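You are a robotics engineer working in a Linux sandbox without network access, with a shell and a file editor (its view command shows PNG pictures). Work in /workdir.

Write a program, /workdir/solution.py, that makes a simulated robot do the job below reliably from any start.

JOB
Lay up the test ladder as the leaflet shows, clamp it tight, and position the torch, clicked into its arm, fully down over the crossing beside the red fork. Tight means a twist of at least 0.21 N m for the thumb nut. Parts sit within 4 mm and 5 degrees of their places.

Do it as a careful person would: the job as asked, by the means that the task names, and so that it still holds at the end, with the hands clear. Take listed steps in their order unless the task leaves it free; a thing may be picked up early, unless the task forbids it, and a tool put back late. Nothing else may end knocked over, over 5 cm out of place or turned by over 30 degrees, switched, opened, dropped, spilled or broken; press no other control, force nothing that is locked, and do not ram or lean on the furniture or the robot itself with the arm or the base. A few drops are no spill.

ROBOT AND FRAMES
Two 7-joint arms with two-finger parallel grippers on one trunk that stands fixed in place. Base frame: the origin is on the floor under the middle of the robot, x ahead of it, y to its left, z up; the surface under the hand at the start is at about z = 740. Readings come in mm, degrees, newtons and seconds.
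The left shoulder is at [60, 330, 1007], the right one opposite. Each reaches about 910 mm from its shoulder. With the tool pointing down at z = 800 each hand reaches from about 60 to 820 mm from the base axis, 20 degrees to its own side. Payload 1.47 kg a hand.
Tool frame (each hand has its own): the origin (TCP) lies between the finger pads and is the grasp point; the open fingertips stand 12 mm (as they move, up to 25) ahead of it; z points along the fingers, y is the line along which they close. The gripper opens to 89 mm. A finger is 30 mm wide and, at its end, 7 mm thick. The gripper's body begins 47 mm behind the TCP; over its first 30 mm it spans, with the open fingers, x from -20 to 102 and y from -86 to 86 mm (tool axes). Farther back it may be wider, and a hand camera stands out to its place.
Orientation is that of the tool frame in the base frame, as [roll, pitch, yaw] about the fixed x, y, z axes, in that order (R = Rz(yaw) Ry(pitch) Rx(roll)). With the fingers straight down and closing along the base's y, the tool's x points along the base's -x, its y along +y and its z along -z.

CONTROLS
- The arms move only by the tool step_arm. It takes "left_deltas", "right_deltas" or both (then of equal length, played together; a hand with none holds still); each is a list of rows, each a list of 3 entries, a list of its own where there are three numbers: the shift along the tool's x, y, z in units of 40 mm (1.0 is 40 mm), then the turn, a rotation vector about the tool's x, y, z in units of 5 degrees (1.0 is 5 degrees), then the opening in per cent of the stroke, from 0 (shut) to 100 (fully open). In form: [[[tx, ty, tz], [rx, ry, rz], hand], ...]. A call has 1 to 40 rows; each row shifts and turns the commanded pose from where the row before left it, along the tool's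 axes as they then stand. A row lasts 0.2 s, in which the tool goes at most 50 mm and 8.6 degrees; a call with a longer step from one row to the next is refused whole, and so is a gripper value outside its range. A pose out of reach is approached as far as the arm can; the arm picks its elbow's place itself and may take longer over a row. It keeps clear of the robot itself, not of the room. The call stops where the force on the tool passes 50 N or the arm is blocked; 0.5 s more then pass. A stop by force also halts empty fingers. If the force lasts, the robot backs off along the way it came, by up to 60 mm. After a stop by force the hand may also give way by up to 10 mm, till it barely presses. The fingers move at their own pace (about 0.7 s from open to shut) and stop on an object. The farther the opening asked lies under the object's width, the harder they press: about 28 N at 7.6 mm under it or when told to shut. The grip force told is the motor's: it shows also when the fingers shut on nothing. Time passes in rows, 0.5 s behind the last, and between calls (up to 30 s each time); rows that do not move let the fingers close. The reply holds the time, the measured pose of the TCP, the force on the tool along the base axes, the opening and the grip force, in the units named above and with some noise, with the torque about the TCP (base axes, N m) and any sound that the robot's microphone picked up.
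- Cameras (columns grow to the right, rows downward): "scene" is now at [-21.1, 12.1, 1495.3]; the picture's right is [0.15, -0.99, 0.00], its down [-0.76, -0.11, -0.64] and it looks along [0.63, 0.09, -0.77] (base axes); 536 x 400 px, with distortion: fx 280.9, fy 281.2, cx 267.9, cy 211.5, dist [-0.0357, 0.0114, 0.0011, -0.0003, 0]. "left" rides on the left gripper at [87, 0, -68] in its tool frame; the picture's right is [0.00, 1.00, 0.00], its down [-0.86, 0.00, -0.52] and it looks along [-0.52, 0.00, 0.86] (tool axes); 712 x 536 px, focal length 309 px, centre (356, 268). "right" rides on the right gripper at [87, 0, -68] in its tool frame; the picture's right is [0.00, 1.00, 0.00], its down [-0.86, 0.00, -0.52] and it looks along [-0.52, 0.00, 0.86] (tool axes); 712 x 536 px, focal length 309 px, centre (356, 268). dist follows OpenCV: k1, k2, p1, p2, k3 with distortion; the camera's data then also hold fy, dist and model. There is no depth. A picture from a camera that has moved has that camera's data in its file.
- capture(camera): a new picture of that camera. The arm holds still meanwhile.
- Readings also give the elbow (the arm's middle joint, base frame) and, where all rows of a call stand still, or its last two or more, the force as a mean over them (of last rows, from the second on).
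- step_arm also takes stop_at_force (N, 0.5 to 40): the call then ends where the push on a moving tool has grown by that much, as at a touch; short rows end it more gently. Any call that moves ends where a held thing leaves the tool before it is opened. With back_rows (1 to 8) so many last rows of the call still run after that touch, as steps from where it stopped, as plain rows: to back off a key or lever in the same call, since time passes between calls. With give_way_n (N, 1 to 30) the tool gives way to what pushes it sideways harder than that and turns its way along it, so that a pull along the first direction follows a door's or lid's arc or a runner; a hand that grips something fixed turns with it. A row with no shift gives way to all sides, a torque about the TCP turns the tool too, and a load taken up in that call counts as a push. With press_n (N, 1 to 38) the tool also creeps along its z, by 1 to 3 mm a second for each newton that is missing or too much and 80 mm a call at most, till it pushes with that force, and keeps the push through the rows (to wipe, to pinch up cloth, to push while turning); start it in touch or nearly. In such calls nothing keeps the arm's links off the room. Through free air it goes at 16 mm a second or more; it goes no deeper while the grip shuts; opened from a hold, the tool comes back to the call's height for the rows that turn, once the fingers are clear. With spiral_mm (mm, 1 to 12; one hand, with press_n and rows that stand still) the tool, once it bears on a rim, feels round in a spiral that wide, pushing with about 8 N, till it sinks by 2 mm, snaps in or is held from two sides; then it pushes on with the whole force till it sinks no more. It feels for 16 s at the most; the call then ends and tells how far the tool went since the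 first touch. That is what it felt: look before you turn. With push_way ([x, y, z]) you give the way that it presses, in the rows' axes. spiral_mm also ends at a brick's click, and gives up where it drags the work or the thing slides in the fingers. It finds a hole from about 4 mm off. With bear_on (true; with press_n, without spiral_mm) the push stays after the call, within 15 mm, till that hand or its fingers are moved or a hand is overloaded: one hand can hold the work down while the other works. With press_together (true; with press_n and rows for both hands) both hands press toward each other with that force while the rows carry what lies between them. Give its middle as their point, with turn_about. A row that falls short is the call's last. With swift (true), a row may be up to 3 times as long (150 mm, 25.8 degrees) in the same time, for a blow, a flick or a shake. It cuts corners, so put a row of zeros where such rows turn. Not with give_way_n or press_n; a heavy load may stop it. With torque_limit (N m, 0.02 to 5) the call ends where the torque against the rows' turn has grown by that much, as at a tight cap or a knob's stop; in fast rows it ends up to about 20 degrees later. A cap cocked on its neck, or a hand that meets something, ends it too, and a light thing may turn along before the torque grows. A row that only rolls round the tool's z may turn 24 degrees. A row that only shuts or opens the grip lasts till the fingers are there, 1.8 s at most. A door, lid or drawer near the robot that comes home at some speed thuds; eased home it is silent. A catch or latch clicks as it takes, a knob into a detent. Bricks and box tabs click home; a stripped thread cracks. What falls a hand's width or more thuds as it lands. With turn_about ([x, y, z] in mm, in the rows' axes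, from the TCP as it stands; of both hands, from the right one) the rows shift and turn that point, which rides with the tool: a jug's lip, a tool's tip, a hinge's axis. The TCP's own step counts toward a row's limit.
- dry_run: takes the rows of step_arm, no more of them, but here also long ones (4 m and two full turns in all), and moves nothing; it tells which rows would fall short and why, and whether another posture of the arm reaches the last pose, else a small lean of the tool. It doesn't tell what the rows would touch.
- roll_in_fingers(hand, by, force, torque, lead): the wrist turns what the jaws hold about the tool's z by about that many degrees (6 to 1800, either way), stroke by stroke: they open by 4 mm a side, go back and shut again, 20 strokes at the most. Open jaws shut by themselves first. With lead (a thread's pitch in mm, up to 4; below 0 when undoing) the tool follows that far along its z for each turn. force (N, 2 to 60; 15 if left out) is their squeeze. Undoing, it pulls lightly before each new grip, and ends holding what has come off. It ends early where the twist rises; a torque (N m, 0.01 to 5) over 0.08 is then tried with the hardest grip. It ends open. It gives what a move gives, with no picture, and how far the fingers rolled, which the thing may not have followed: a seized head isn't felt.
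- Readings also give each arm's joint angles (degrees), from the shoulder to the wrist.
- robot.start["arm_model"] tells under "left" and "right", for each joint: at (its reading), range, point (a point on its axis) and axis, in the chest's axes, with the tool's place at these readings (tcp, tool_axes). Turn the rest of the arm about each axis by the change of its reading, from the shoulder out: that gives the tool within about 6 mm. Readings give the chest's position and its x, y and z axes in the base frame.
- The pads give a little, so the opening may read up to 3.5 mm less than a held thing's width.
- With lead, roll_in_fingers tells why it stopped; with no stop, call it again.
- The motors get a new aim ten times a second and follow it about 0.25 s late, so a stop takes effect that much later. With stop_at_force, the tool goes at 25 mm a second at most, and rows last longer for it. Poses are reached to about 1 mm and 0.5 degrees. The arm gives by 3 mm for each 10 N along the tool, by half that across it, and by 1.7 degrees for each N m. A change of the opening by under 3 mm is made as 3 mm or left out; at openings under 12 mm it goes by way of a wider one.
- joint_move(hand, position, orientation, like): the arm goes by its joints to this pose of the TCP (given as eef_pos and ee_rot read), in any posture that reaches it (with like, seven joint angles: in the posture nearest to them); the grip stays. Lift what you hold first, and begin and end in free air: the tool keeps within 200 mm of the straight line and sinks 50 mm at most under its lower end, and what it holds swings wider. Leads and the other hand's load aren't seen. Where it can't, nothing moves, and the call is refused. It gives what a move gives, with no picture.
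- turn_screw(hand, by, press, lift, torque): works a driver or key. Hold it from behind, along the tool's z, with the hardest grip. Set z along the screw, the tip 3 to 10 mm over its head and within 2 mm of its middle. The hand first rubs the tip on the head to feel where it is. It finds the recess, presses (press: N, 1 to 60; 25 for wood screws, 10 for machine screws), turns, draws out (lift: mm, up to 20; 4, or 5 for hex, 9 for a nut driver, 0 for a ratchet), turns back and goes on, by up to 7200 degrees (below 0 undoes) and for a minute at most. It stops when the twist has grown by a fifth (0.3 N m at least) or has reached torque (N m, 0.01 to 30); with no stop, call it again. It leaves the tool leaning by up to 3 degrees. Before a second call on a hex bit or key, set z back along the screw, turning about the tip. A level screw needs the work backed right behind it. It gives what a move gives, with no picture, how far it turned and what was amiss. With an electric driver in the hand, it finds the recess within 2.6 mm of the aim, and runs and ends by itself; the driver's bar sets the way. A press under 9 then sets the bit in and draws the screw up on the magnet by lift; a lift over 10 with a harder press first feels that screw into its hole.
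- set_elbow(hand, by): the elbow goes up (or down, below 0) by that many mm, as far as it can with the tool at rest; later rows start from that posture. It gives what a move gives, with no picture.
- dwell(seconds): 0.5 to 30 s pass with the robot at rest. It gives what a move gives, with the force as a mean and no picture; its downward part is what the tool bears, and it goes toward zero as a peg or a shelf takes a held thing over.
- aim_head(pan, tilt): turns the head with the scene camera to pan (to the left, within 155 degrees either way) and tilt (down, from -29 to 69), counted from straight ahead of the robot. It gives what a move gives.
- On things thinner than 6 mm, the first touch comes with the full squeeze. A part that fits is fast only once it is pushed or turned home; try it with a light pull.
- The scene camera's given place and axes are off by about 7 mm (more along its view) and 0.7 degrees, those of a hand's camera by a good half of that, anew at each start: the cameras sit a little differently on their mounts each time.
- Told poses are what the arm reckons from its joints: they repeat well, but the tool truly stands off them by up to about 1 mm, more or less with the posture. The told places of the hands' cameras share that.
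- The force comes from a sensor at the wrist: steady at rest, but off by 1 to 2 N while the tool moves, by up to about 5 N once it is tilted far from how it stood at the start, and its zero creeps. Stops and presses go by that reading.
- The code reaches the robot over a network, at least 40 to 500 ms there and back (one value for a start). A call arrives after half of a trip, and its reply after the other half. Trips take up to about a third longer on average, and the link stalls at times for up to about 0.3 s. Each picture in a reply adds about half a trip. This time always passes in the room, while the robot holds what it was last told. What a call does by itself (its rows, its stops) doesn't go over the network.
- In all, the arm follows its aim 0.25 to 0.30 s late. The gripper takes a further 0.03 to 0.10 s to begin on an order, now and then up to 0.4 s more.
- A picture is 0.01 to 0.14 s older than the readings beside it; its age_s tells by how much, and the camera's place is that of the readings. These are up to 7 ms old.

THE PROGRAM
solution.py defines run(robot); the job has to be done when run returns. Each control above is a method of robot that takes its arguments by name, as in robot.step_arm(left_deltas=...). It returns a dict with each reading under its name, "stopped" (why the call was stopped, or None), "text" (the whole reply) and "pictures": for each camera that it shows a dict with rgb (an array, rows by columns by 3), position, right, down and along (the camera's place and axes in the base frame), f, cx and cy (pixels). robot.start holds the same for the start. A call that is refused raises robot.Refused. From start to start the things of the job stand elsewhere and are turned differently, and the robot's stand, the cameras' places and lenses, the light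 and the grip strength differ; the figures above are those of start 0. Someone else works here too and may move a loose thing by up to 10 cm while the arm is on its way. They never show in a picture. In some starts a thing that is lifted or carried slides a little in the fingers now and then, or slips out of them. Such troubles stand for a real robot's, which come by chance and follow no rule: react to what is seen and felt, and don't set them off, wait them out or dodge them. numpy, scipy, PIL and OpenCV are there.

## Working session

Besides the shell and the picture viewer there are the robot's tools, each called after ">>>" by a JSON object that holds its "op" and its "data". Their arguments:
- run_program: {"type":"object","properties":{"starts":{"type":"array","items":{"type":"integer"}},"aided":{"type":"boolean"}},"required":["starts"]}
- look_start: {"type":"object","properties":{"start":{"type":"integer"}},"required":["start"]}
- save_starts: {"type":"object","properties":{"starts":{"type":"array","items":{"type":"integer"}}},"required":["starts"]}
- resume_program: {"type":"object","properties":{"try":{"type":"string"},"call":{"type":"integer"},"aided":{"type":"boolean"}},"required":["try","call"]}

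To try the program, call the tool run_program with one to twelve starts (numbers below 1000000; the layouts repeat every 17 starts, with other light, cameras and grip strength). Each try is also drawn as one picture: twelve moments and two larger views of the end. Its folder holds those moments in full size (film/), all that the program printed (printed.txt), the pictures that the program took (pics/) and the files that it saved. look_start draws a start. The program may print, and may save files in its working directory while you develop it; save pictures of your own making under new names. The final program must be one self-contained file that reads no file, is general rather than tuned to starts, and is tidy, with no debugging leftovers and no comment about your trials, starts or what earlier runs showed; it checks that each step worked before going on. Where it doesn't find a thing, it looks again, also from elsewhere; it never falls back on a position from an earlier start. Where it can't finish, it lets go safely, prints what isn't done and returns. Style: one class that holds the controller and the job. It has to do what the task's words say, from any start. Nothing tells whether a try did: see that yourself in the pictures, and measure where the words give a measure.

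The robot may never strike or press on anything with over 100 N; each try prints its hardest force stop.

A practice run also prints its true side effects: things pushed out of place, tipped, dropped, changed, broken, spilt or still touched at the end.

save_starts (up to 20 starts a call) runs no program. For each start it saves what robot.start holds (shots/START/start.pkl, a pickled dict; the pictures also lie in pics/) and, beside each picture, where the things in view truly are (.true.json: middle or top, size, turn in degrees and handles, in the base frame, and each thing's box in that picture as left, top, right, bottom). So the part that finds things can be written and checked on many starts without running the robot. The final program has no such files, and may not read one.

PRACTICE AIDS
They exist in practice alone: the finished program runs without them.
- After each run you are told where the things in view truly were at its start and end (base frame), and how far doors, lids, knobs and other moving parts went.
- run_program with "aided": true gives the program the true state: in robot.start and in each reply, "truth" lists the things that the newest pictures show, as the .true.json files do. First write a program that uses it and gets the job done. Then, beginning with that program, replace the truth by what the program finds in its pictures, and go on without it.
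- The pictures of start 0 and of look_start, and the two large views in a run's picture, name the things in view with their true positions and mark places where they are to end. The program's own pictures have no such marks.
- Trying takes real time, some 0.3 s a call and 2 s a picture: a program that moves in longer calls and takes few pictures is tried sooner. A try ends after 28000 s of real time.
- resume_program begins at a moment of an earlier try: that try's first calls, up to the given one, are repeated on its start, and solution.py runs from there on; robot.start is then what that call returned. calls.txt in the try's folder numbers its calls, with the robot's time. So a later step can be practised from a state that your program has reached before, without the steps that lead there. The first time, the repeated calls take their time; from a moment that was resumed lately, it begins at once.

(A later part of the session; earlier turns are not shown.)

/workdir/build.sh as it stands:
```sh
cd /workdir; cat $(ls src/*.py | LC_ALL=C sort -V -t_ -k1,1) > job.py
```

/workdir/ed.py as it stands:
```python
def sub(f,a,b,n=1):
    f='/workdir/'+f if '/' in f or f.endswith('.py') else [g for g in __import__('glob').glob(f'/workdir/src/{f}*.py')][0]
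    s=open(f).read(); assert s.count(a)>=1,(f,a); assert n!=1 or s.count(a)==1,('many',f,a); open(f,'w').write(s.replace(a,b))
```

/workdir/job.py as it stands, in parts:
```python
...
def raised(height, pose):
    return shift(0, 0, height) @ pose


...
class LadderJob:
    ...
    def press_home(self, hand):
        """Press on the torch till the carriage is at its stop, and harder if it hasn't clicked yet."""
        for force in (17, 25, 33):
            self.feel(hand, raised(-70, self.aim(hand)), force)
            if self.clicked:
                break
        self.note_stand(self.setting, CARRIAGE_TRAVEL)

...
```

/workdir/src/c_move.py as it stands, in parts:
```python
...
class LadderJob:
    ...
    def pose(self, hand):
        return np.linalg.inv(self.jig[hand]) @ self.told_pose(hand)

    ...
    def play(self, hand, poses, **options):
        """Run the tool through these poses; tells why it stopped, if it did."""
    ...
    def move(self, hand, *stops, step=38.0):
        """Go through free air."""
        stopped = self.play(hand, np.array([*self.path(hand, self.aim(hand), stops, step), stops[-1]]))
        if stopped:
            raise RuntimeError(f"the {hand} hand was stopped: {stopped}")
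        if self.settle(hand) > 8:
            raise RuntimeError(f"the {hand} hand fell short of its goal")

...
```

```bash
cd /workdir; cat src/g_plan.py src/h_handle.py
```

```text
    # ------------------------------------------------------------ planning

    def taboo(self, hand, tools):
        """What these tool poses cost for being like ones that have failed."""
        failed = sum((np.einsum("...ij,ij", tools[..., :3, :3], tool[:3, :3]) > 2.9)
                     & (np.linalg.norm(tools[..., :3, 3] - tool[:3, 3], axis=-1) < 15)
                     for failed_hand, tool in self.failures if failed_hand == hand)
        return np.where(failed > 2, np.inf, 30.0 * failed)

    def stances(self, hand, kind, pose, drops=(0,)):
        """For each grip, the tool's poses on a part at this pose, and what they cost before clearances are counted."""
        points = apply(pose, kind.points)
        seated = kind is NUT or over_ladder(points) or clearance(points, bundle(self.fixtures + self.stand)) < -4
        lift = kind.lift if seated else 8.0
        poses = np.concatenate([raised(drop, squared(kind, pose)) @ kind.symmetries for drop in drops])
        tools = poses[None] @ kind.grips[:, None]
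        tilts = angle_between(tools[..., :3, 2], -Z)
        lowest = (tools[..., 2, :3] @ self.hand_corners(kind.gaps[-1]).T).min(-1) + tools[..., 2, 3]
        usable = (tilts < 68) & (lowest > BENCH - 0.6)
        arm = self.posture(hand, np.array([tools[usable], raised(lift, tools[usable]), tools[usable] @ shift(0, 0, -HOVER)]))
        strain = arm.strain.max(0)
        costs = np.full(tilts.shape, np.inf)
        costs[usable] = np.where(strain < 0.96, 30 * strain + 0.02 * abs(arm.roll[0] - self.wrist_angle(hand)), np.inf)
        costs += 0.2 * tilts + 0.6 * np.maximum(0, tilts - 45) + 1.5 * np.repeat(drops, len(kind.symmetries))
        return Record(hand=hand, kind=kind, tools=tools, costs=costs + self.taboo(hand, tools), lift=lift)

    def roomiest(self, stances, grip, world, placing):
        """The cheapest tool pose for this grip once clearances are counted, with the opening to use there; or None."""
        hand, kind, costs, best = stances.hand, stances.kind, stances.costs[grip], None
        gaps = (kind.width + 10, kind.width + 4.2) if placing and kind is not TORCH else kind.gaps
        for k in np.argsort(costs)[:28]:
            if costs[k] >= (best.cost - 1 if best else np.inf):
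                break
            tool = stances.tools[grip, k]
            lifted = np.array([raised(height, tool) for height in np.linspace(1.5, stances.lift, 3)])
            backed = raised(1.5, tool @ np.array([shift(0, 0, -back) for back in (0, 12, 28, HOVER)]))
            if not self.clear(hand, lifted, self.hand_points(kind.width), world, 0.7):
                continue
            for gap, extra, needed in zip(gaps, (0, 5), (1.0, -1.6 if placing else 1.0)):
                if self.clear(hand, backed, self.hand_points(gap), world, needed):
                    ease = clearance(apply(raised(5, tool), self.hand_points(gap)), world, 5)
                    cost = costs[k] + extra + 3 * (5 - ease)
                    if not best or cost < best.cost:
                        best = Record(cost=cost, tool=tool, gap=gap, lift=stances.lift)
                    if ease > 3.5:
                        break
        return best

    def plan(self, part, goal, final, hands=None):
        """The best hand and grip to bring a part to the goal in one go, or None."""
        kind, world, options, best = part.kind, self.world(part), [], None
        for hand in hands or self.hands:
            picks, puts = self.stances(hand, kind, part.pose), self.stances(hand, kind, goal, kind.drops if final else (0,))
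            extra = kind.grip_costs + 8 * (hand in self.parked)
            bounds = extra + picks.costs.min(1) + puts.costs.min(1)
            options += [(bound, extra[k], k, picks, puts) for k, bound in enumerate(bounds) if bound < np.inf]
        for bound, extra, k, picks, puts in sorted(options, key=lambda option: option[0]):
            if best and bound > best.cost - 8:
                break
            pick = self.roomiest(picks, k, world, False)
            put = pick and self.roomiest(puts, k, world, True)
            if put and (not best or extra + pick.cost + put.cost < best.cost):
                best = Record(cost=extra + pick.cost + put.cost, part=part, goal=goal, final=final, hand=picks.hand,
                              held=np.linalg.inv(kind.grips[k]), pick=pick, put=put)
        return best

    def can_take(self, part):
        world = self.world(part)
        return any(self.roomiest(picks, k, world, False) for picks in (self.stances(hand, part.kind, part.pose) for hand in self.hands)
                   for k in np.argsort(picks.costs.min(1)))

    def waiting_places(self, part):
        """Free places on the bench for a part, with their costs: open to above, in easy reach, away from the edge."""
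        kind, world = part.kind, bundle(self.fixtures[1:] + self.stand + self.leaflet + self.loose_solids(part))
        grid = np.array(list(product(np.arange(-172, 300, 16), np.arange(-620, 621, 20), [BENCH])))
        tall = world.high[:, 2] > 830
        outside = np.maximum(np.maximum(world.low[tall] - grid[:, None], grid[:, None] - world.high[tall]), 0)[..., :2]
        costs = 0.4 * np.maximum(0, 130 - np.linalg.norm(outside, axis=2).min(1)) + 0.3 * np.maximum(0, -140 - grid[:, 0])
        costs += 0.02 * np.linalg.norm(grid - part.pose[:3, 3], axis=1)
        for hand in self.hands:
            reach = np.linalg.norm((grid - self.shoulder(hand))[:, :2], axis=1)
            costs += 0.1 * np.maximum(0, reach - 620) + 0.3 * np.maximum(0, 340 - reach)
        places = [(-40, IN_HOLDER)] * (kind is TORCH)
        for rest in kind.rests:
            shape, found, steady = apply(rest, kind.points[::5]), [], kind is NUT and rest[2, 2] > 0.9
            extra = 0.05 * angle_between(rest[:3, 2], part.pose[:3, 2]) + 60 * (kind.rests[0][2, 2] - rest[2, 2] > 0.5)
            for k in np.argsort(costs):
                points = shape + grid[k]
                if points[:, 0].min() > BENCH_X[0] + (20 if steady else 40) and np.abs(points[:, 1]).max() < 640 \
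                        and all(np.linalg.norm(grid[k] - place) > 90 for place in found) \
                        and not over_ladder(points) and clearance(points, world, 18) > 17:
                    found.append(grid[k])
                    places.append((costs[k] + extra, shift(*grid[k]) @ rest))
                    if len(found) == (6 if rest[2, 2] > 0.9 else 2):
                        break
        return sorted((place for place in places if misplacement(kind, part.pose, place[1]) > 15), key=lambda place: place[0])

    def plan_aside(self, part, goals=()):
        """A way to set a part down so that it can go on to one of the goals, if any are given; or None.

        A nut that is merely turned nearer to upright counts as well.
        """
        if not self.can_take(part):
            return None
        origin, plans = part.pose, []
        for cost, place in self.waiting_places(part):
            if len(plans) == 2 or (plans and cost > plans[0].cost - 30):
                break
            plan = self.plan(part, place, False)
            if plan:
                part.pose = place
                onward = next(filter(None, (self.plan(part, goal, True) for goal in goals)), None)
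                part.pose, righted = origin, part.kind is NUT and place[2, 2] > origin[2, 2] + 0.25
                plan.cost += cost + (onward.cost if onward else 40)
                plans += [plan] * bool(onward or righted or not goals)
        return min(plans, key=lambda plan: plan.cost, default=None)

    def free_seats(self, kind):
        """Where parts of this kind still have to be put, the places farthest to the robot's side first."""
        middle = np.mean([self.shoulder(hand)[1] for hand in self.hands])
        seats = [raised(THREAD_LENGTH * (kind is NUT), seat) for other, seats in LAYERS if other is kind
                 for seat in seats if not any(part.seat is seat for part in self.parts)]
        return sorted(seats, key=lambda seat: -abs(seat[1, 3] - middle))

    def plan_seating(self, parts, seats):
        """A way to bring one of these parts straight to one of the seats, or None."""
        for seat in seats:
            plans = []
            for part in sorted(parts, key=lambda part: np.linalg.norm(part.pose[:3, 3] - seat[:3, 3])):
                others = self.loose_solids(part, *(other for other in self.parts if other.seat is not None))
                if not others or clearance(apply(seat, part.kind.points), bundle(others)) > 2:
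                    plans += filter(None, [self.plan(part, seat, True)])
                if plans and plans[-1].cost < 45:
                    break
            if plans:
                return min(plans, key=lambda plan: plan.cost)
        return None

    def next_plan(self, kind):
        """The next move toward seating a part of this kind, or None. What lies in the ladder's way goes first."""
        done = [other.name for other, _ in LAYERS]
        done = done[:done.index(kind.name) + 1]
        astray = [part for part in self.parts if (part.seat is None or part.kind.name not in done)
                  and over_ladder(apply(part.pose, part.kind.points))]
        for part in sorted(astray, key=lambda part: -part.pose[2, 3]):
            plan = (part.kind is kind and self.plan_seating([part], self.free_seats(kind))) or self.plan_aside(part)
            if plan:
                return plan
        loose = [part for part in self.parts if part.kind is kind and part.seat is None]
        seats = self.free_seats(kind)
        plan = self.plan_seating([part for part in loose if self.can_take(part)], seats)
        return plan or next(filter(None, (self.plan_aside(part, seats[:2]) for part in loose)), None)

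    # ------------------------------------------------------------ handling

    def holds(self, hand, width):
        return width - 4.5 < self.gap(hand) < width + 2.5

    def let_go(self, hand, gap):
        """Open the fingers and draw them back."""
        self.load = None
        self.set_gap(hand, gap)
        self.feel(hand, raised(1.5, self.aim(hand)) @ shift(0, 0, -HOVER), 10)
        self.settle(hand)

    def hover(self, hand, stance):
        self.gaps[hand] = stance.gap
        self.travel(hand, raised(1.5, stance.tool) @ shift(0, 0, -HOVER), stance.tool)

    def grip(self, hand, stance, width):
        """Go in from hovering and shut the fingers on something of this width."""
        if self.feel(hand, stance.tool) < 3.5:
            self.set_gap(hand, 0)
        if self.gaps[hand] or not self.holds(hand, width):
            self.failures.append((hand, stance.tool))
            self.let_go(hand, stance.gap)
            raise RuntimeError("a grip missed")

    def approach(self, plan):
        """Measure the part from close by and hover over it; returns the plan made anew, or None."""
        hand, part, seat = plan.hand, plan.part, plan.part.seat
        views = [self.look_across(hand, part, plan.pick.tool)]
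        self.hover(hand, plan.pick)
        if not self.confirm(part, views + [self.look(hand)]) or part.seat is not seat:
            return None
        plan = self.plan(part, plan.goal, plan.final, [hand])
        if plan:
            ends = [raised(stance.lift, stance.tool) for stance in (plan.pick, plan.put)]
            if not self.route(hand, *ends, part.kind.width, self.world(part), Record(kind=part.kind, held=plan.held)):
                self.failures += [(hand, plan.pick.tool), (hand, plan.put.tool)]
                raise RuntimeError(f"there is no clear way for a {part.kind.name}")
            self.hover(hand, plan.pick)
        return plan

    def take(self, plan):
        hand, part = plan.hand, plan.part
        self.grip(hand, plan.pick, part.kind.width)
        held = plan.held.copy()
        held[[0, 2], 3] = apply(np.linalg.inv(self.pose(hand)), part.pose[:3, 3])[[0, 2]]
        self.forget(part)
        self.load = Record(part=part, kind=part.kind, held=held, plan=plan, returned=False)
        if self.feel(hand, raised(plan.pick.lift, self.aim(hand)), 15) > 4:
            self.failures.append((hand, plan.pick.tool))
            raise RuntimeError(f"a {part.kind.name} is stuck")

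    def set_down(self, hand, stance, pose):
        """Leave the load at this pose, and see where it has come to lie."""
        part = self.load.part
        part.pose, part.seat = pose, seat_near(part.kind, pose, TOLERANCE)[0]
        self.parts.append(part)
        self.let_go(hand, stance.gap)
        self.check(hand, part)

    def ease_in(self, hand, kind, tool):
        """Help a part that bears on the rim of its seat to find its way in; tells how far over the tool's goal it is."""
        if kind in (PIN, NUT):
            self.spiral(hand)
        else:
            axis, force = (X, 5) if kind is TORCH else ((tool @ self.load.held)[:3, 2], 9)
            for lengthwise, sideways in ((0, 0), (4, 0), (-4, 0), (0, 4), (0, -4), (8, 0), (-8, 0), (12, 0), (-12, 0)):
                goal = shift(*lengthwise * axis + sideways * np.cross(Z, axis)) @ tool
                self.move(hand, raised(4, self.aim(hand)), raised(self.aim(hand)[2, 3] - tool[2, 3] + 4, goal))
                if self.feel(hand, raised(-1, goal), force) < 1 + kind.leeway:
                    break
        return self.pose(hand)[2, 3] - tool[2, 3]

    def deliver(self, plan):
        """Bring the load to its goal."""
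        hand, kind = plan.hand, plan.part.kind
        tool = plan.put.tool @ plan.held @ np.linalg.inv(self.load.held)
        self.travel(hand, raised(plan.put.lift, tool), plan.put.tool)
        height = self.feel(hand, raised(-1, tool)) - 1
        if plan.final and height > kind.leeway:
            height = self.ease_in(hand, kind, tool)
        if plan.final and height > kind.leeway + 1:
            self.failures.append((hand, plan.put.tool))
            self.feel(hand, raised(plan.put.lift, self.aim(hand)), 15)
            raise RuntimeError(f"a {kind.name} would not go into its seat")
        if plan.final and kind is TORCH:
            self.click_in(hand)
            self.set_down(hand, plan.put, raised(TORCH_UP - RING_UP, ring_pose(*self.setting, self.sunk)))
        else:
            self.set_down(hand, plan.put, plan.goal)

    def carry_out(self, plan):
        plan = self.approach(plan)
        if plan:
            self.take(plan)
            self.deliver(plan)

    def check(self, hand, part):
        """Measure a part that the hand has just left."""
        self.confirm(part, [self.look(hand), self.look_across(hand, part, self.pose(hand) @ shift(0, 0, HOVER))])

    def put_back(self):
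        """After a setback, take the load back to where it lay, or else straight down; if it is gone, note where."""
        load, hand, pick = self.load, self.load.plan.hand, self.load.plan.pick
        if not self.holds(hand, load.kind.width):
            self.clues.append((*apply(self.pose(hand), load.held[:3, 3])[:2], PLATE))
            self.inspected = None
            return self.let_go(hand, pick.gap)
        if not load.returned and np.linalg.norm((self.aim(hand) - pick.tool)[:2, 3]) > 5:
            load.returned = True
            self.travel(hand, raised(pick.lift, pick.tool), pick.tool)
        lowest = apply(self.aim(hand) @ load.held, load.kind.points)[:, 2].min()
        self.feel(hand, raised(BENCH - lowest - 1, self.aim(hand)), 7)
        self.set_down(hand, pick, self.pose(hand) @ load.held)

    # ------------------------------------------------------------ clamping

    def tighten(self, nut):
        """Screw down a nut that sits on its stud."""
        world, best = self.world(nut), None
        pose = shift(*nut.seat[:2, 3], nut.pose[2, 3])
        for hand, spin in product(self.hands, SPINS):
            tool = pose @ spin @ NUT.grips[0]
            strokes = np.array([raised(height, tool) @ turn(Z, angle) for height, angle in product((0, HOVER), range(-60, 61, 15))])
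            cost = (60 * self.posture(hand, strokes).strain.max() + 5 * (hand in self.parked)
                    - min(self.rooms(hand, strokes, apply(shift(0, 0, -12), self.hand_points(NUT.gaps[0])), world)))
            if not best or cost < best.cost:
                best = Record(cost=cost, hand=hand, tool=tool, gap=NUT.gaps[0])
        hand, stopped = best.hand, None
        self.hover(hand, best)
        self.grip(hand, best, NUT.width)
        while not stopped and self.pose(hand)[2, 3] > best.tool[2, 3] - 11:
            stopped = self.call("roll_in_fingers", hand=hand, by=1800, lead=THREAD_PITCH, torque=NUT_TORQUE)
        self.aims[hand] = self.told_pose(hand)
        nut.pose = raised(self.pose(hand)[2, 3] - best.tool[2, 3], pose)
        self.let_go(hand, NUT.gaps[0])
        self.check(hand, nut)
        if "twist" not in (stopped or "") or nut.seat is None or nut.pose[2, 3] > nut.seat[2, 3] + 3:
            raise RuntimeError("a nut did not come tight")
        self.tight.append(nut.seat)

    # ------------------------------------------------------------ the torch and its stand

    def note_stand(self, setting, sunk):
        self.setting, self.sunk = setting, float(np.clip(sunk, 0, CARRIAGE_TRAVEL))
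        self.stand = stand_solids(*setting, self.sunk)

    def ring_offset(self, setting):
        """How far the ring is from where this setting would bring it."""
        return np.linalg.norm((ring_pose(*setting) - ring_pose(*self.setting))[:3, 3])

    def drag(self, setting, torch=None):
        """Swing the mast and slide the boom, by the ring or by the torch in it, which is pressed home if need be."""
        width, height = (TORCH.width, 46) if torch else (RING_WIDTH, -12)
        before, best, points = self.setting, None, self.hand_points(width + 17)
        count = int(max(abs(setting - before) / (3, 6))) + 2
        rings = np.array([ring_pose(*between, self.sunk) for between in np.linspace(before, setting, count)])
        worlds = []
        for end in (setting, before):
            self.note_stand(end, self.sunk)
            worlds.append(self.world(torch))
        for hand, flip, lean in product(self.hands, (0, 180), both_ways(15, 30)):
            tools = rings @ shift(0, 0, height) @ turn(Y, 180 + lean) @ turn(Z, flip) @ shift(0, 0, 6 - fingertip(width))
            arm = self.posture(hand, np.concatenate([tools, tools @ shift(0, 0, -HOVER)]))
            room = min(min(self.rooms(hand, tool, points, world)) for tool, world in zip(tools[[-1, 0], None], worlds))
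            cost = 60 * arm.strain.max() + 0.3 * abs(lean) + 99 * (room < 2 or np.ptp(arm.roll) > 180)
            cost += self.taboo(hand, tools[0])
            if not best or cost < best.cost:
                best = Record(cost=cost, hand=hand, tool=tools[0], tools=tools, gap=width + 17)
        hand = best.hand
        self.hover(hand, best)
        self.grip(hand, best, width)
        stopped = self.play(hand, np.array([*best.tools[1:], best.tools[-1]]))
        if torch and not (self.clicked and self.sunk > CARRIAGE_TRAVEL - 2):
            self.press_home(hand)
        self.steer(hand, best.tools[-1])
        self.note_stand(stand_setting((self.pose(hand) @ np.linalg.inv(best.tool) @ rings[0])[:3, 3]), self.sunk)
        if torch:
            torch.pose = raised(TORCH_UP - RING_UP, ring_pose(*self.setting, self.sunk))
        self.let_go(hand, best.gap)
        if torch:
            self.check(hand, torch)
        if stopped:
            raise RuntimeError(f"the stand would not move: {stopped}")

    def set_stand(self, setting):
        """Bring the empty ring to this setting."""
        for _ in range(5):
            place = [ring_pose(*self.setting, self.sunk)[:3, 3]]
            views = self.survey(place)
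            if not (self.measure_ring(views) or self.measure_ring(self.survey(place, views))):
                raise RuntimeError("the torch ring was not found")
            if self.ring_offset(setting) < 1.5:
                return
            self.drag(setting)
        raise RuntimeError("the stand could not be set")

    def click_in(self, hand):
        """Click the torch into the ring in which it stands, and lower it over the crossing.

        The carriage yields to less than the click takes, so that needs a brisk push.
        """
        here = self.pose(hand)
        if self.sunk < 10:
            self.move(hand, raised(45, here))
            self.play(hand, np.array([raised(height, here) for height in (10, -25, -25)]))
        self.press_home(hand)
        self.steer(hand, shift(*CROSSING - ring_pose(*self.setting)[:3, 3]) @ here)
        self.note_stand(stand_setting((ring_pose(*self.setting) + self.pose(hand) - here)[:3, 3]), self.sunk)

    def press_home(self, hand):
        """Press on the torch till the carriage is at its stop, and harder if it hasn't clicked yet."""
        for force in (17, 25, 33):
            self.feel(hand, raised(-70, self.aim(hand)), force)
            if self.clicked:
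                break
        self.note_stand(self.setting, CARRIAGE_TRAVEL)
```

```bash
cd /workdir; cat src/i_job.py; cat an.py; cat lg.sh; cat dev.py
```

```text
    # ------------------------------------------------------------ the job

    def take_stock(self):
        """Find the jig, calibrate the cameras on it, and find the stand and the parts."""
        for hand in HANDS:
            self.raise_elbow(hand)
        self.find_jig()
        views = self.survey(SURVEY_PLACES, self.calibrate_hands())
        self.measure_ring(views)
        self.find_leaflet(views)
        self.detect(views)
        self.begun = True

    def advance(self, kind):
        """Make one move toward seating the parts of this kind."""
        if self.missing(kind) and not any(part.kind is kind and part.seat is None for part in self.parts):
            return self.search_bench(kind)
        plan = self.next_plan(kind)
        if not plan:
            raise RuntimeError(f"no {kind.name} can be moved")
        self.carry_out(plan)

    def torch(self):
        return next((part for part in self.parts if part.kind is TORCH), None)

    def torch_is_set(self):
        """Whether the torch was heard to click and is seen fully down over the crossing."""
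        torch = self.torch()
        if not (torch and self.clicked):
            return False
        offset = torch.pose[:3, 3] - (*CROSSING[:2], TORCH_UP - CARRIAGE_TRAVEL)
        return np.linalg.norm(offset[:2]) < 2 and offset[2] < 3

    def mount_torch(self):
        """Make one move toward setting the torch."""
        torch, setting = self.torch(), stand_setting(CROSSING)
        if not torch:
            return self.search_bench(TORCH)
        if in_ring(torch):
            self.note_stand(stand_setting(torch.pose[:3, 3]), TORCH_UP - torch.pose[2, 3])
            return self.drag(setting, torch)
        self.clicked = False
        self.set_stand(setting)
        goal = ring_pose(*self.setting, self.sunk)
        plan = self.plan(torch, goal, True) or self.plan_aside(torch, [goal])
        if not plan:
            raise RuntimeError("the torch cannot be moved")
        self.carry_out(plan)

    def slack_nuts(self):
        return [part for part in self.parts if part.kind is NUT and not any(part.seat is seat for seat in self.tight)]

    def undone(self):
        """What the job still needs, in words."""
        needs = [f"{len(self.free_seats(kind))} x {kind.name} not in place" for kind, _ in LAYERS if self.free_seats(kind)]
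        return needs + ["nuts not tight"] * (len(self.tight) < 2) + ["torch not set"] * (not self.torch_is_set())

    def step(self):
        """Do the next thing that the job needs."""
        kind = next((kind for kind, _ in LAYERS if self.free_seats(kind)), None)
        if not self.begun:
            self.take_stock()
        elif self.load:
            self.put_back()
        elif self.clues:
            self.search_near()
        elif kind in (STRAP, NUT) and self.inspected is not kind:
            self.inspect()
            self.inspected = kind
        elif kind:
            self.advance(kind)
        elif self.slack_nuts():
            self.tighten(self.slack_nuts()[0])
        else:
            self.mount_torch()

    def attempt(self, action, *arguments):
        """Do something; False after a setback."""
        try:
            action(*arguments)
            return True
        except (RuntimeError, self.robot.Refused) as trouble:
            print("Setback:", trouble)
            self.aims = {hand: self.told_pose(hand) for hand in HANDS}
            return False

    def run(self):
        steps, setbacks = MOST_STEPS, MOST_SETBACKS
        while self.undone() and steps and setbacks:
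            steps, setbacks = steps - 1, setbacks - (not self.attempt(self.step))
        for _ in range(3):
            if self.load:
                self.attempt(self.put_back)
        for hand in HANDS:
            self.attempt(self.park, hand)
        print("Not done: " + "; ".join(self.undone()) if self.undone() else "The job is done.")


def run(robot):
    LadderJob(robot).run()
"""Anomalies of runs: an.py RUN..."""
import sys,re,glob
for run in sys.argv[1:]:
  for d in sorted(glob.glob(f'runs/{run}*/log.txt'),key=lambda f:int(re.search(r'start(\d+)',f).group(1))):
    L=open(d).read().split('\n'); print('==',d.split('/')[1],L[-2][:60]); last=''; prev=None; first=True
    for l in L:
        l=re.sub(r'\.0\b','',l).replace(', ',',').replace('true-own','T'); l=re.sub(r' t=\d+ cpu=\d+','',l)
        if l.startswith(' '): continue
        if ' PLAN ' in l: last=l; continue
        bad=l.startswith(('RuntimeError','Refused')) or 'Error' in l[:30] or 'NOT CONF' in l or 'EASED' in l or ('detect' in l and (not first or 'missing {}' not in l))
        if 'detect' in l and first: l=l[:22]+l[l.index('missing'):]; first=False
        m=re.search(r'T \[(.*?)\] tilt (\d+)',l)
        if m and (max(abs(float(x)) for x in m.group(1).split(','))>3.2): bad=True
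        m=re.search(r'sc ([\d.]+)',l)
        if m and float(m.group(1))<.58: bad=True
        if bad:
            key=re.sub(r'[\d.\-]+','',l)
            if key==prev and 'Error' in l: continue
            prev=key
            if last: print('  ',last[:130].replace('PLAN ','')); last=''
            print('     ',l.replace('RuntimeError: ','! ')[:135])
# lg.sh RUN from to
grep -v -e '^ *\^' -e 'Traceback' -e '^    ' -e 'as much as was asked' -e '^$' -e STEP runs/$1/log.txt | sed -e 's/\.0\b//g' -e 's/, /,/g' -e 's/ cpu=/ c/' -e 's/  File "\/workdir\///' -e 's/true-own/T/' | sed -n "${2:-1},${3:-400}p" | cut -c1-${4:-200}
"""Development wrapper: logs, keeps pictures and truth."""
import sys, time, pickle, traceback
sys.path.insert(0, '/workdir')
import numpy as np, cv2
import job
from job import *

def pack(view):
    d = {k: v for k, v in vars(view).items() if k not in ('rgb', 'maps', 'depth', 'tint', 'bare')}
    d['png'] = cv2.imencode('.png', view.rgb)[1]
    return d

def unpack(d):
    v = Record(**{k: x for k, x in d.items() if k != 'png'})
    v.rgb = cv2.imdecode(d['png'], 1); v.maps = {}
    return v

class Spy:
    def __init__(self, robot):
        self._r = robot; self.start = robot.start; self.Refused = robot.Refused
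        self.n = 0; self.truth = robot.start.get('truth'); self.t = robot.start.get('time', 0); self.npic = 0
        self.f = open('log.txt', 'w', buffering=1); self.g = open('trace.txt', 'w', buffering=1)
        np.set_printoptions(suppress=True, linewidth=200)
    def log(self, *a):
        print(f'[{self.n} t={self.t:.0f} cpu={time.process_time():.0f}]', *a, file=self.f)
    def __getattr__(self, name):
        fn = getattr(self._r, name)
        def call(**k):
            r = fn(**k); self.n += 1
            self.t = r.get('time', self.t)
            if name == 'capture': self.truth = r.get('truth'); self.npic += 1
            if name != 'capture':
                brief = {a: (len(b) if a.endswith('deltas') else b) for a, b in k.items()}
                h = k.get('hand') or ('left' if 'left_deltas' in k else 'right')
                if name == 'dry_run': print(self.n, name, brief, r['text'][:300].replace('\n', ' | '), file=self.g)
                else: print(self.n, f't={self.t:.1f}', name, brief, *[r.get(h + a) for a in ('_eef_pos', '_ee_rot', '_ft_force', '_finger_gap', '_joint angles', '_elbow')], [(a, b) for a, b in r.items() if b and not a.startswith(('left_', 'right_', 'chest', 'head', 'text', 'time', 'truth', 'pictures'))], file=self.g)
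            if r.get('stopped') or r.get('heard'):
                self.log('  ', name, 'stopped:', r.get('stopped'), 'heard:', r.get('heard'))
            return r
        return call
```

```bash
cd /workdir; ls runs | tail -20; cat tr.py; grep -n snap runs/*/trace.txt | cut -c1-260 | tail -12
```

```text
022_start15
022_start16
022_start6
022_start7
022_start9
023_start0
023_start10
023_start2
023_start9
024_start0
024_start10
024_start12
024_start2
024_start4
024_start5
024_start7
024_start9
025_start5
026_start5
027_start5
import sys,re
for l in open(f'runs/{sys.argv[1]}/trace.txt'):
    if 'dry_run' in l: continue
    n=int(l.split()[0])
    if len(sys.argv)>2 and not int(sys.argv[2])<=n<=int(sys.argv[3]): continue
    head=l[:l.index('}')+1]; rest=l[len(head):]
    b=re.findall(r'\[[^\[\]\(\)]*\]',rest); gap=re.search(r'\] ([\d.\-]+) \[',rest)
    print(head.replace("'",'').replace('_deltas','').replace('step_arm ',''),b[0],b[1],'F',b[2],gap.group(1) if gap else '',re.sub(r'\.\d','',b[3]),b[4] if len(sys.argv)>4 else '')
runs/024_start5/trace.txt:524:674 t=1462.7 step_arm {'left_deltas': 4, 'press_n': 25, 'push_way': [-0.0028959776921227654, 0.0102170903343681, 0.9999436105992707]} [461.5, 27.8, 920.7] [-179.3, -0.1, -119.0] [-1.3, 2.2, 15.9] 28.7 [28.2, 8.5, 9.2, 114.8, -1.6,
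runs/025_start5/trace.txt:33:607 t=1351.0 step_arm {'left_deltas': 2} [465.7, 34.0, 948.3] [-179.8, 0.2, -118.5] [0.1, 2.2, 5.1] 28.7 [22.1, 7.3, 14.8, 111.7, -2.3, 61.2, -80.6] [136.1, 285.0, 1290.9] [("left joints allow a turn about the tool's z of", [90.0, 
runs/026_start5/trace.txt:40:614 t=1366.7 step_arm {'left_deltas': 10, 'press_n': 24, 'push_way': [-0.0011533516742854313, -0.0020062036039033997, 0.999997322459923]} [468.2, 31.6, 915.4] [-179.4, -0.1, -119.8] [-2.2, 3.0, 22.1] 28.7 [22.1, 9.8, 14.7, 114.3, -
runs/027_start5/trace.txt:55:635 t=1408.7 step_arm {'left_deltas': 18, 'stop_at_force': 17} [467.8, 30.2, 915.7] [-179.5, 0.7, -149.0] [1.0, -1.6, -0.8] 28.7 [24.8, 9.5, 12.2, 114.5, -3.0, 55.5, -110.4] [145.0, 277.7, 1286.9] [('stopped', "stopped in row 10 (l
```

```bash
cd /workdir; cat rp.py; cat t9.py
```

```text
"""Replay of recorded runs."""
from devjob import *
import json, glob
from PIL import Image
np.set_printoptions(suppress=True,linewidth=200,precision=2)
_cache={}
def recs(run):
    if run not in _cache: _cache[run]=records(run)
    return _cache[run]
def job_at(run,n):
    rec=recs(run); J=LadderJob(Record(start=next(d for w,k,d in rec if w=='start')))
    restore(J,[d for w,k,d in rec if w=='state' and k<=n][-1]); J.begun=True; return J
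def view_at(J,run,n):
    d=next(d for w,k,d in recs(run) if w=='view' and k==n)
    if run+'p' not in _cache: _cache[run+'p']=[(f,json.load(open(f))) for f in sorted(glob.glob(f'/workdir/runs/{run}/pics/*.json'),key=lambda f:int(os.path.basename(f).split('_')[0])) if '/000_' not in f]
    order=[k for w,k,e in recs(run) if w=='view'].index(n); cam=apply(d['tool'],CAMERA)
    i=min(range(len(_cache[run+'p'])),key=lambda i:abs(i-order)+1000*(np.linalg.norm(_cache[run+'p'][i][1]['position']-cam)>12))
    f,pic=_cache[run+'p'][i]; pic=dict(pic); assert np.linalg.norm(pic['position']-cam)<12
    pic['rgb']=np.array(Image.open(f[:-4]+'png').convert('RGB'))
    v=make_view(pic); v.hand,v.gap,v.tool,v.truth,v.n,v.load=d['hand'],d['gap'],d['tool'],d['truth'],n,d['load']
    return J.prepare(v)
def truths(J,v):
    L=v.truth['things'] if isinstance(v.truth,dict) else (v.truth or [])
    return [dict(t,c=apply(np.linalg.inv(J.jig[v.hand]),np.array(t['centre'],float)),kind=TN.get(t['name'])) for t in L if 'centre' in t]
def overlay(v,solids,colour=None):
    im=np.ascontiguousarray(v.rgb[...,::-1])
    if colour:
        like,mute=likeness(v,colour); im=np.dstack([like]*3); m=cv2.resize(mute,like.shape[::-1],interpolation=0)>0; im[m]=im[m]//2+np.uint8([90,0,0])
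    if solids:
        for q in project(v,outline(v,solids,5)[0])[0]: cv2.circle(im,tuple(np.round(q).astype(int).tolist()),1,(255,0,255),-1)
    return im
from data import *
import job
KN={k.name:k for k,_ in STOCK}
def setup(s):
    d=pickle.load(open(f'ds/{s}.pkl','rb')); p=pickle.load(open(f'ds/p{s}.pkl','rb'))
    J=LadderJob(Record(start=d['start'])); J.jig,J.mounts,J.hands=d['jig'],d['mounts'],d['hands']
    J.leaflet=p['leaflet']; J.parts=[Record(kind=KN[n],pose=P,score=sc,seat=None) for n,P,sc in p['parts']]
    return J
def show(p):
    f=lambda q:f"t{angle_between(q.tool[:3,2],-Z):.0f} g{q.gap:.0f} c{q.cost:.0f}"
    return f"{p.part.kind.name}{p.part.pose[:3,3].round().astype(int).tolist()}{'' if p.final else ' ASIDE'}->{p.goal[:3,3].round().astype(int).tolist()} {p.hand[0]} C{p.cost:.0f} [{f(p.pick)}] [{f(p.put)} d{(p.put.tool@p.held)[2,3]-p.goal[2,3]:.0f}]"
if __name__=='__main__':
  for s in map(int,sys.argv[1:]):
    J=setup(s); t0=time.time(); out=[]; n=0
    try:
      for i,(kind,goals) in enumerate(LAYERS):
        while True:
            free=[g for g in goals if not any(p.seat is g for p in J.parts)]
            if not free: break
            t=time.time()
            if any(p.seat is None and p.pose[0,3]>100 and abs(p.pose[1,3]+298)<90 for p in J.parts): J.stand=stand_solids(0,90)
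            plan=J.next_plan(kind)
            if not plan: raise RuntimeError(kind.name)
            if plan.cost>55 or (not plan.final and not (plan.part.kind is NUT and plan.cost<40)) or time.time()-t>5: out.append(show(plan)+f' {time.time()-t:.0f}s')
            plan.part.pose=plan.goal; plan.part.seat=plan.goal if plan.final else None
            J.parked={other_hand(plan.hand)}; n+=1
            if n>22: raise RuntimeError('loop')
      S=stand_setting(CROSSING); J.stand=stand_solids(*S); torch=[p for p in J.parts if p.kind is TORCH][0]
      if torch.pose[2,2]>.9: torch.pose=IN_HOLDER
      plan=J.plan(torch,raised(-1,ring_pose(*S)),True); out+=[] if plan else ['NO DIRECT TORCH', show(J.plan_aside(torch,[raised(-1,ring_pose(*S))]))]
    except RuntimeError as e:
        out.append('FAIL '+str(e))
        for p in J.parts:
            if p.kind is kind and p.seat is None:
                r=[]
                for h in J.hands:
                    for name,pose,dr,pl in (('pick',p.pose,(0,),False),('put',free[0],kind.drops,True)):
                        st=J.stances(h,kind,pose,dr); w=J.world(p)
                        r.append(f"{h[0]} {name} {np.isfinite(st.costs).any(1).sum()}/{sum(bool(J.roomiest(st,k,w,pl)) for k in range(len(kind.grips)))}")
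                out.append(f"  {p.pose[:3,3].round(1)} {p.pose[:3,2].round(2)} {r}")
    print(s,n,'moves',round(time.time()-t0),'s'); print(*['   '+o for o in out],sep='\n')
```

```bash
cd /workdir; python3 tr.py 027_start5 622 640 | cut -c1-170; echo; python3 tr.py 024_start5 668 678 | cut -c1-200; echo; python3 tr.py 026_start5 606 618 | cut -c1-200
```

```text
622 t=1381.3 {left: 9} [586.6, -20.0, 939.7] [-180.0, 0.1, -147.4] F [-0.2, -0.2, 0.0] 43.6 [24, 34, 13, 74, -7, 71, -109] 
625 t=1384.7 {left: 9} [585.1, -19.7, 938.0] [179.9, 0.1, -96.3] F [0.0, 0.2, 0.1] 43.6 [31, 33, 2, 75, -1, 71, -61] 
626 t=1387.8 {left: 12, stop_at_force: 4.5} [585.4, -20.4, 891.8] [179.9, 0.1, -96.3] F [-0.1, -0.1, 0.1] 43.6 [31, 35, 2, 79, -1, 64, -61] 
627 t=1389.1 {left: 2} [585.4, -20.5, 892.0] [180.0, 0.0, -96.3] F [0.4, -0.3, 0.1] 28.7 [31, 35, 2, 79, -1, 64, -61] 
628 t=1394.2 {left: 22, stop_at_force: 15} [585.4, -20.3, 977.9] [180.0, 0.0, -96.3] F [0.0, 0.0, -2.3] 28.7 [31, 33, 3, 69, -1, 77, -61] 
630 t=1397.8 {left: 13} [463.2, 32.8, 1043.8] [179.7, 0.0, -149.2] F [0.0, 0.0, -2.0] 28.7 [25, 4, 11, 99, -1, 76, -112] 
632 t=1403.3 {left: 22, stop_at_force: 4.5} [463.8, 32.9, 957.4] [179.7, 0.0, -149.2] F [0.1, -0.1, -1.5] 28.7 [25, 6, 11, 110, -1, 63, -111] 
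633 t=1404.6 {left: 3} [463.7, 31.9, 1002.8] [179.7, 0.0, -149.2] F [0.0, -0.1, -2.0] 28.7 [25, 5, 12, 104, -1, 70, -111] 
634 t=1405.9 {left: 3} [465.7, 32.5, 939.0] [-179.9, 0.3, -149.0] F [-0.1, 1.5, 8.0] 28.7 [24, 7, 12, 112, -2, 59, -111] 
635 t=1408.7 {left: 18, stop_at_force: 17} [467.8, 30.2, 915.7] [-179.5, 0.7, -149.0] F [1.0, -1.6, -0.8] 28.7 [24, 9, 12, 114, -3, 55, -110] 
636 t=1411.1 {left: 27, stop_at_force: 17} [468.6, 30.5, 915.7] [-179.6, 0.7, -149.2] F [0.6, -0.9, -1.4] 28.7 [24, 9, 12, 114, -3, 55, -110] 
637 t=1412.2 {left: 2} [465.4, 32.3, 915.7] [-179.5, 0.7, -148.3] F [5.2, -4.1, -3.8] 28.7 [24, 8, 12, 115, -2, 55, -109] 
638 t=1413.3 {left: 2} [464.8, 32.9, 915.7] [-179.5, 0.7, -148.4] F [5.1, -3.8, -2.3] 28.7 [24, 8, 12, 115, -2, 55, -110] 
639 t=1414.4 {left: 2} [463.1, 33.4, 916.0] [-179.5, 0.6, -148.4] F [4.9, -3.5, -2.6] 28.7 [24, 8, 12, 115, -2, 55, -110] 
640 t=1416.1 {left: 2} [463.0, 33.4, 916.1] [-179.6, 0.6, -148.3] F [-0.1, -0.2, 0.1] 43.9 [24, 8, 12, 115, -2, 55, -109] 

668 t=1437.8 {left: 3, stop_at_force: 4.5} [463.8, 33.7, 962.2] [180.0, -0.2, -119.2] F [0.2, 0.0, -1.9] 28.7 [28, 6, 8, 110, -0, 63, -82] 
669 t=1455.1 {left: 4, press_n: 9, push_way: [-0.0028964230665729017, -0.0002557010118837785, 0.9999957726662708], spiral_mm: 5} [461.4, 27.9, 958.1] [-179.4, -0.1, -119.0] F [1.2, 0.3, 4.6] 28.7 [28,
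670 t=1456.6 {left: 4, press_n: 7, push_way: [-0.0011502087257715646, 0.010218165558938177, 0.9999471316587177]} [461.2, 27.9, 957.8] [-179.5, -0.1, -119.0] F [1.0, 0.2, 4.4] 28.7 [28, 6, 9, 111, -1, 
671 t=1458.1 {left: 4, press_n: 12, push_way: [-0.0011502087257715646, 0.008472913902503489, 0.9999634427067261]} [461.2, 27.7, 956.1] [-179.4, -0.1, -119.1] F [-0.3, 0.9, 8.5] 28.7 [28, 6, 9, 111, -1
672 t=1459.6 {left: 4, press_n: 18, push_way: [-0.0011506522907713983, 0.010217127313921126, 0.9999471417573814]} [461.5, 27.6, 947.4] [-179.5, -0.1, -119.1] F [-0.5, 1.3, 8.3] 28.7 [28, 7, 9, 112, -1
673 t=1461.2 {left: 4, press_n: 25, push_way: [-0.0011506522907713996, 0.008471875641442294, 0.9999634509932959]} [461.2, 27.6, 931.3] [-179.4, -0.2, -119.1] F [-0.4, -0.1, 8.8] 28.7 [28, 7, 9, 113, -
674 t=1462.7 {left: 4, press_n: 25, push_way: [-0.0028959776921227654, 0.0102170903343681, 0.9999436105992707]} [461.5, 27.8, 920.7] [-179.3, -0.1, -119.0] F [-1.3, 2.2, 15.9] 28.7 [28, 8, 9, 114, -1,
675 t=1463.8 {left: 1, stop_at_force: 4.5} [461.5, 27.7, 920.7] [-179.5, -0.1, -118.9] F [0.3, -0.4, 0.4] 28.7 [28, 8, 9, 114, -1, 56, -80] 
676 t=1465.1 {left: 2} [461.4, 27.6, 919.6] [-179.5, -0.1, -118.9] F [0.0, 0.0, 0.2] 38.3 [28, 8, 9, 114, -1, 56, -80] 
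677 t=1468.2 {left: 12, stop_at_force: 10} [458.9, 28.6, 955.3] [-179.5, -0.1, -118.9] F [-0.1, -0.1, 0.1] 38.3 [27, 6, 9, 111, -1, 61, -81] 

607 t=1350.9 {left: 22, stop_at_force: 4.5} [464.8, 33.8, 956.7] [179.9, -0.1, -119.7] F [-0.3, 0.5, -0.1] 28.7 [22, 6, 14, 110, -1, 62, -82] 
608 t=1352.0 {left: 2} [464.6, 33.0, 984.6] [179.9, -0.1, -119.7] F [0.0, -0.2, -1.9] 28.7 [22, 5, 14, 107, -1, 67, -82] 
609 t=1353.2 {left: 2} [465.9, 33.3, 948.5] [-179.9, 0.0, -119.6] F [-1.0, 2.8, 8.1] 28.7 [22, 7, 14, 111, -2, 61, -81] 
610 t=1355.9 {left: 10, press_n: 16, push_way: [-0.0011533516742854317, -0.0020062036039033997, 0.999997322459923]} [466.4, 32.9, 934.2] [-179.8, -0.1, -119.7] F [-1.2, 1.4, 8.2] 28.7 [22, 8, 14, 112,
611 t=1358.6 {left: 10, press_n: 16, push_way: [-0.0011533516742854315, -0.0020062036039033997, 0.999997322459923]} [466.1, 32.9, 919.8] [-179.7, -0.1, -119.6] F [0.0, 1.7, 8.4] 28.7 [22, 9, 14, 114, 
612 t=1361.3 {left: 10, press_n: 16, push_way: [-0.0011533516742854315, -0.0020062036039033997, 0.999997322459923]} [467.4, 32.4, 916.4] [-179.7, 0.0, -119.7] F [-1.9, 2.8, 13.5] 28.7 [22, 9, 14, 114,
613 t=1364.0 {left: 10, press_n: 16, push_way: [-0.0011533516742854315, -0.0020062036039033997, 0.999997322459923]} [467.6, 32.1, 916.3] [-179.5, -0.1, -119.7] F [-1.7, 2.2, 14.7] 28.7 [22, 9, 14, 114
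614 t=1366.7 {left: 10, press_n: 24, push_way: [-0.0011533516742854313, -0.0020062036039033997, 0.999997322459923]} [468.2, 31.6, 915.4] [-179.4, -0.1, -119.8] F [-2.2, 3.0, 22.1] 28.7 [22, 9, 14, 114
615 t=1367.8 {left: 2} [466.7, 31.3, 915.4] [-179.2, -0.1, -119.3] F [2.9, -1.3, 20.3] 28.7 [22, 9, 14, 114, -2, 55, -80] 
616 t=1368.9 {left: 2} [464.1, 31.2, 915.1] [-179.0, -0.4, -119.2] F [4.0, -3.8, 18.7] 29.0 [22, 8, 14, 115, -2, 54, -81] 
617 t=1370.0 {left: 2} [463.6, 32.8, 915.2] [-179.0, -0.4, -119.3] F [3.7, -3.8, 18.9] 29.0 [22, 8, 14, 115, -2, 54, -81] 
618 t=1371.7 {left: 2} [464.4, 33.0, 915.2] [-179.2, -0.5, -119.1] F [0.0, -0.2, 0.0] 44.6 [21, 8, 14, 115, -2, 55, -81] 
```

```bash
cd /workdir; python3 - <<'E'
from ed import sub
sub('h_','''        """Click the torch into the ring in which it stands, and lower it over the crossing.

        The carriage yields to less than the click takes, so that needs a brisk push.
        """
        here = self.pose(hand)
        if self.sunk < 10:
            self.move(hand, raised(45, here))
            self.play(hand, np.array([raised(height, here) for height in (10, -25, -25)]))
        self.press_home(hand)
''','''        """Click the torch into the ring in which it stands, and lower it over the crossing."""
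        here = self.pose(hand)
        self.press_home(hand)
''')
E
sh build.sh; cat all9.sh; cat all7.sh; ls ds | head -50; cat data.py | head -40
```

```text
export OMP_NUM_THREADS=1 OPENBLAS_NUM_THREADS=1; sh build.sh; (timeout 550 python3 t9.py 0 1 2 3 4 5 6 7 8 > /tmp/a.txt 2>&1 & timeout 550 python3 t9.py 9 10 11 12 13 14 15 16 > /tmp/b.txt 2>&1; wait); cat /tmp/a.txt /tmp/b.txt | cut -c1-190
export OMP_NUM_THREADS=1 OPENBLAS_NUM_THREADS=1; sh build.sh; (python3 t7.py 0 1 2 3 4 5 6 7 8 > /tmp/a.txt 2>&1 &  python3 t7.py 9 10 11 12 13 14 15 16 > /tmp/b.txt 2>&1; wait); cat /tmp/a.txt /tmp/b.txt | cut -c1-190
0.pkl
1.pkl
10.pkl
11.pkl
12.pkl
13.pkl
14.pkl
15.pkl
16.pkl
2.pkl
3.pkl
4.pkl
5.pkl
6.pkl
7.pkl
8.pkl
9.pkl
p0.pkl
p1.pkl
p10.pkl
p11.pkl
p12.pkl
p13.pkl
p14.pkl
p15.pkl
p16.pkl
p2.pkl
p3.pkl
p4.pkl
p5.pkl
p6.pkl
p7.pkl
p8.pkl
p9.pkl
import glob,pickle,json
from dev import *
np.set_printoptions(suppress=True,linewidth=200,precision=2)
OS={0:(594,80),1:(394,-220),2:(544,130),3:(494,581),4:(494,130),5:(444,130),6:(544,180),7:(444,130),8:(494,30),9:(444,531),10:(494,130),11:(594,131),12:(544,31),13:(444,130),14:(544,231),15:(594,80),16:(444,330)}
def origin(s): return np.array([*OS[s%17],0])+[0.1,0,0]
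def load(s,run=None,prep=True):
    f=f'runs/{run}/views.pkl' if run else f'ds/{s}.pkl'
    d=pickle.load(open(f,'rb'))
    J=LadderJob(Record(start=d['start'])); J.jig,J.mounts,J.hands=d['jig'],d['mounts'],d['hands']
    V=[unpack(v) for v in d['views']]
    if prep:
        for v in V: J.prepare(v)
    T=[]
    for v in V:
        L=v.truth['things'] if isinstance(v.truth,dict) else (v.truth or [])
        for t in L:
            t=dict(t); t['c']=np.array(t['centre'])-origin(s)
            if abs(t['c'][1])<700 and not any(u['name']==t['name'] and np.linalg.norm(u['c']-t['c'])<3 for u in T): T.append(t)
    return J,V,T
def plan(V,xs,ys,z,cell=1.0,mode='median'):
    X_,Y_=np.arange(xs[1],xs[0],-cell),np.arange(ys[1],ys[0],-cell)
    P=np.dstack([*np.meshgrid(X_,Y_,indexing='ij'),np.full((len(X_),len(Y_)),z)])
    best=np.full(P.shape[:2],1e9);out=np.zeros((*P.shape[:2],3),np.uint8)
    for v in V:
        px,d=project(v,P); ok=(sample(v.depth,px/2-.25,0,False)>d-45)&(d>50)
        cost=np.where(ok,np.linalg.norm(P[...,:2]-v.pose[:2,3],axis=-1),1e9)
        m=cost<best; best[m]=cost[m]; out[m]=sample(v.rgb,px)[m]
    out=np.ascontiguousarray(out[...,::-1])
    for x in range(int(np.ceil(xs[0]/50))*50,int(xs[1]),50):
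        r=int(round((xs[1]-x)/cell)); out[r,::4]=255; cv2.putText(out,str(x),(0,r),0,0.4,(0,255,255))
    for y in range(int(np.ceil(ys[0]/50))*50,int(ys[1]),50):
        c=int(round((ys[1]-y)/cell)); out[::4,min(c,out.shape[1]-1)]=255; cv2.putText(out,str(y),(c,10),0,0.4,(0,255,255))
    return out
def crop(v,c,half_mm,size=200,solids=None):
    px,d=project(v,np.asarray(c,float)); h=half_mm*v.focal[0]/d; k=size/(2*h)
    A=np.array([[k,0,size/2-.5-k*px[0]],[0,k,size/2-.5-k*px[1]]])
    im=np.ascontiguousarray(cv2.warpAffine(v.rgb,A,(size,size),flags=cv2.INTER_CUBIC)[...,::-1])
    if solids:
        P=outline(v,solids,3/k+1)[0]
        for q in project(v,P)[0]@A[:,:2].T+A[:,2]: cv2.circle(im,tuple(np.round(q).astype(int).tolist()),1,(255,0,255),-1)
```

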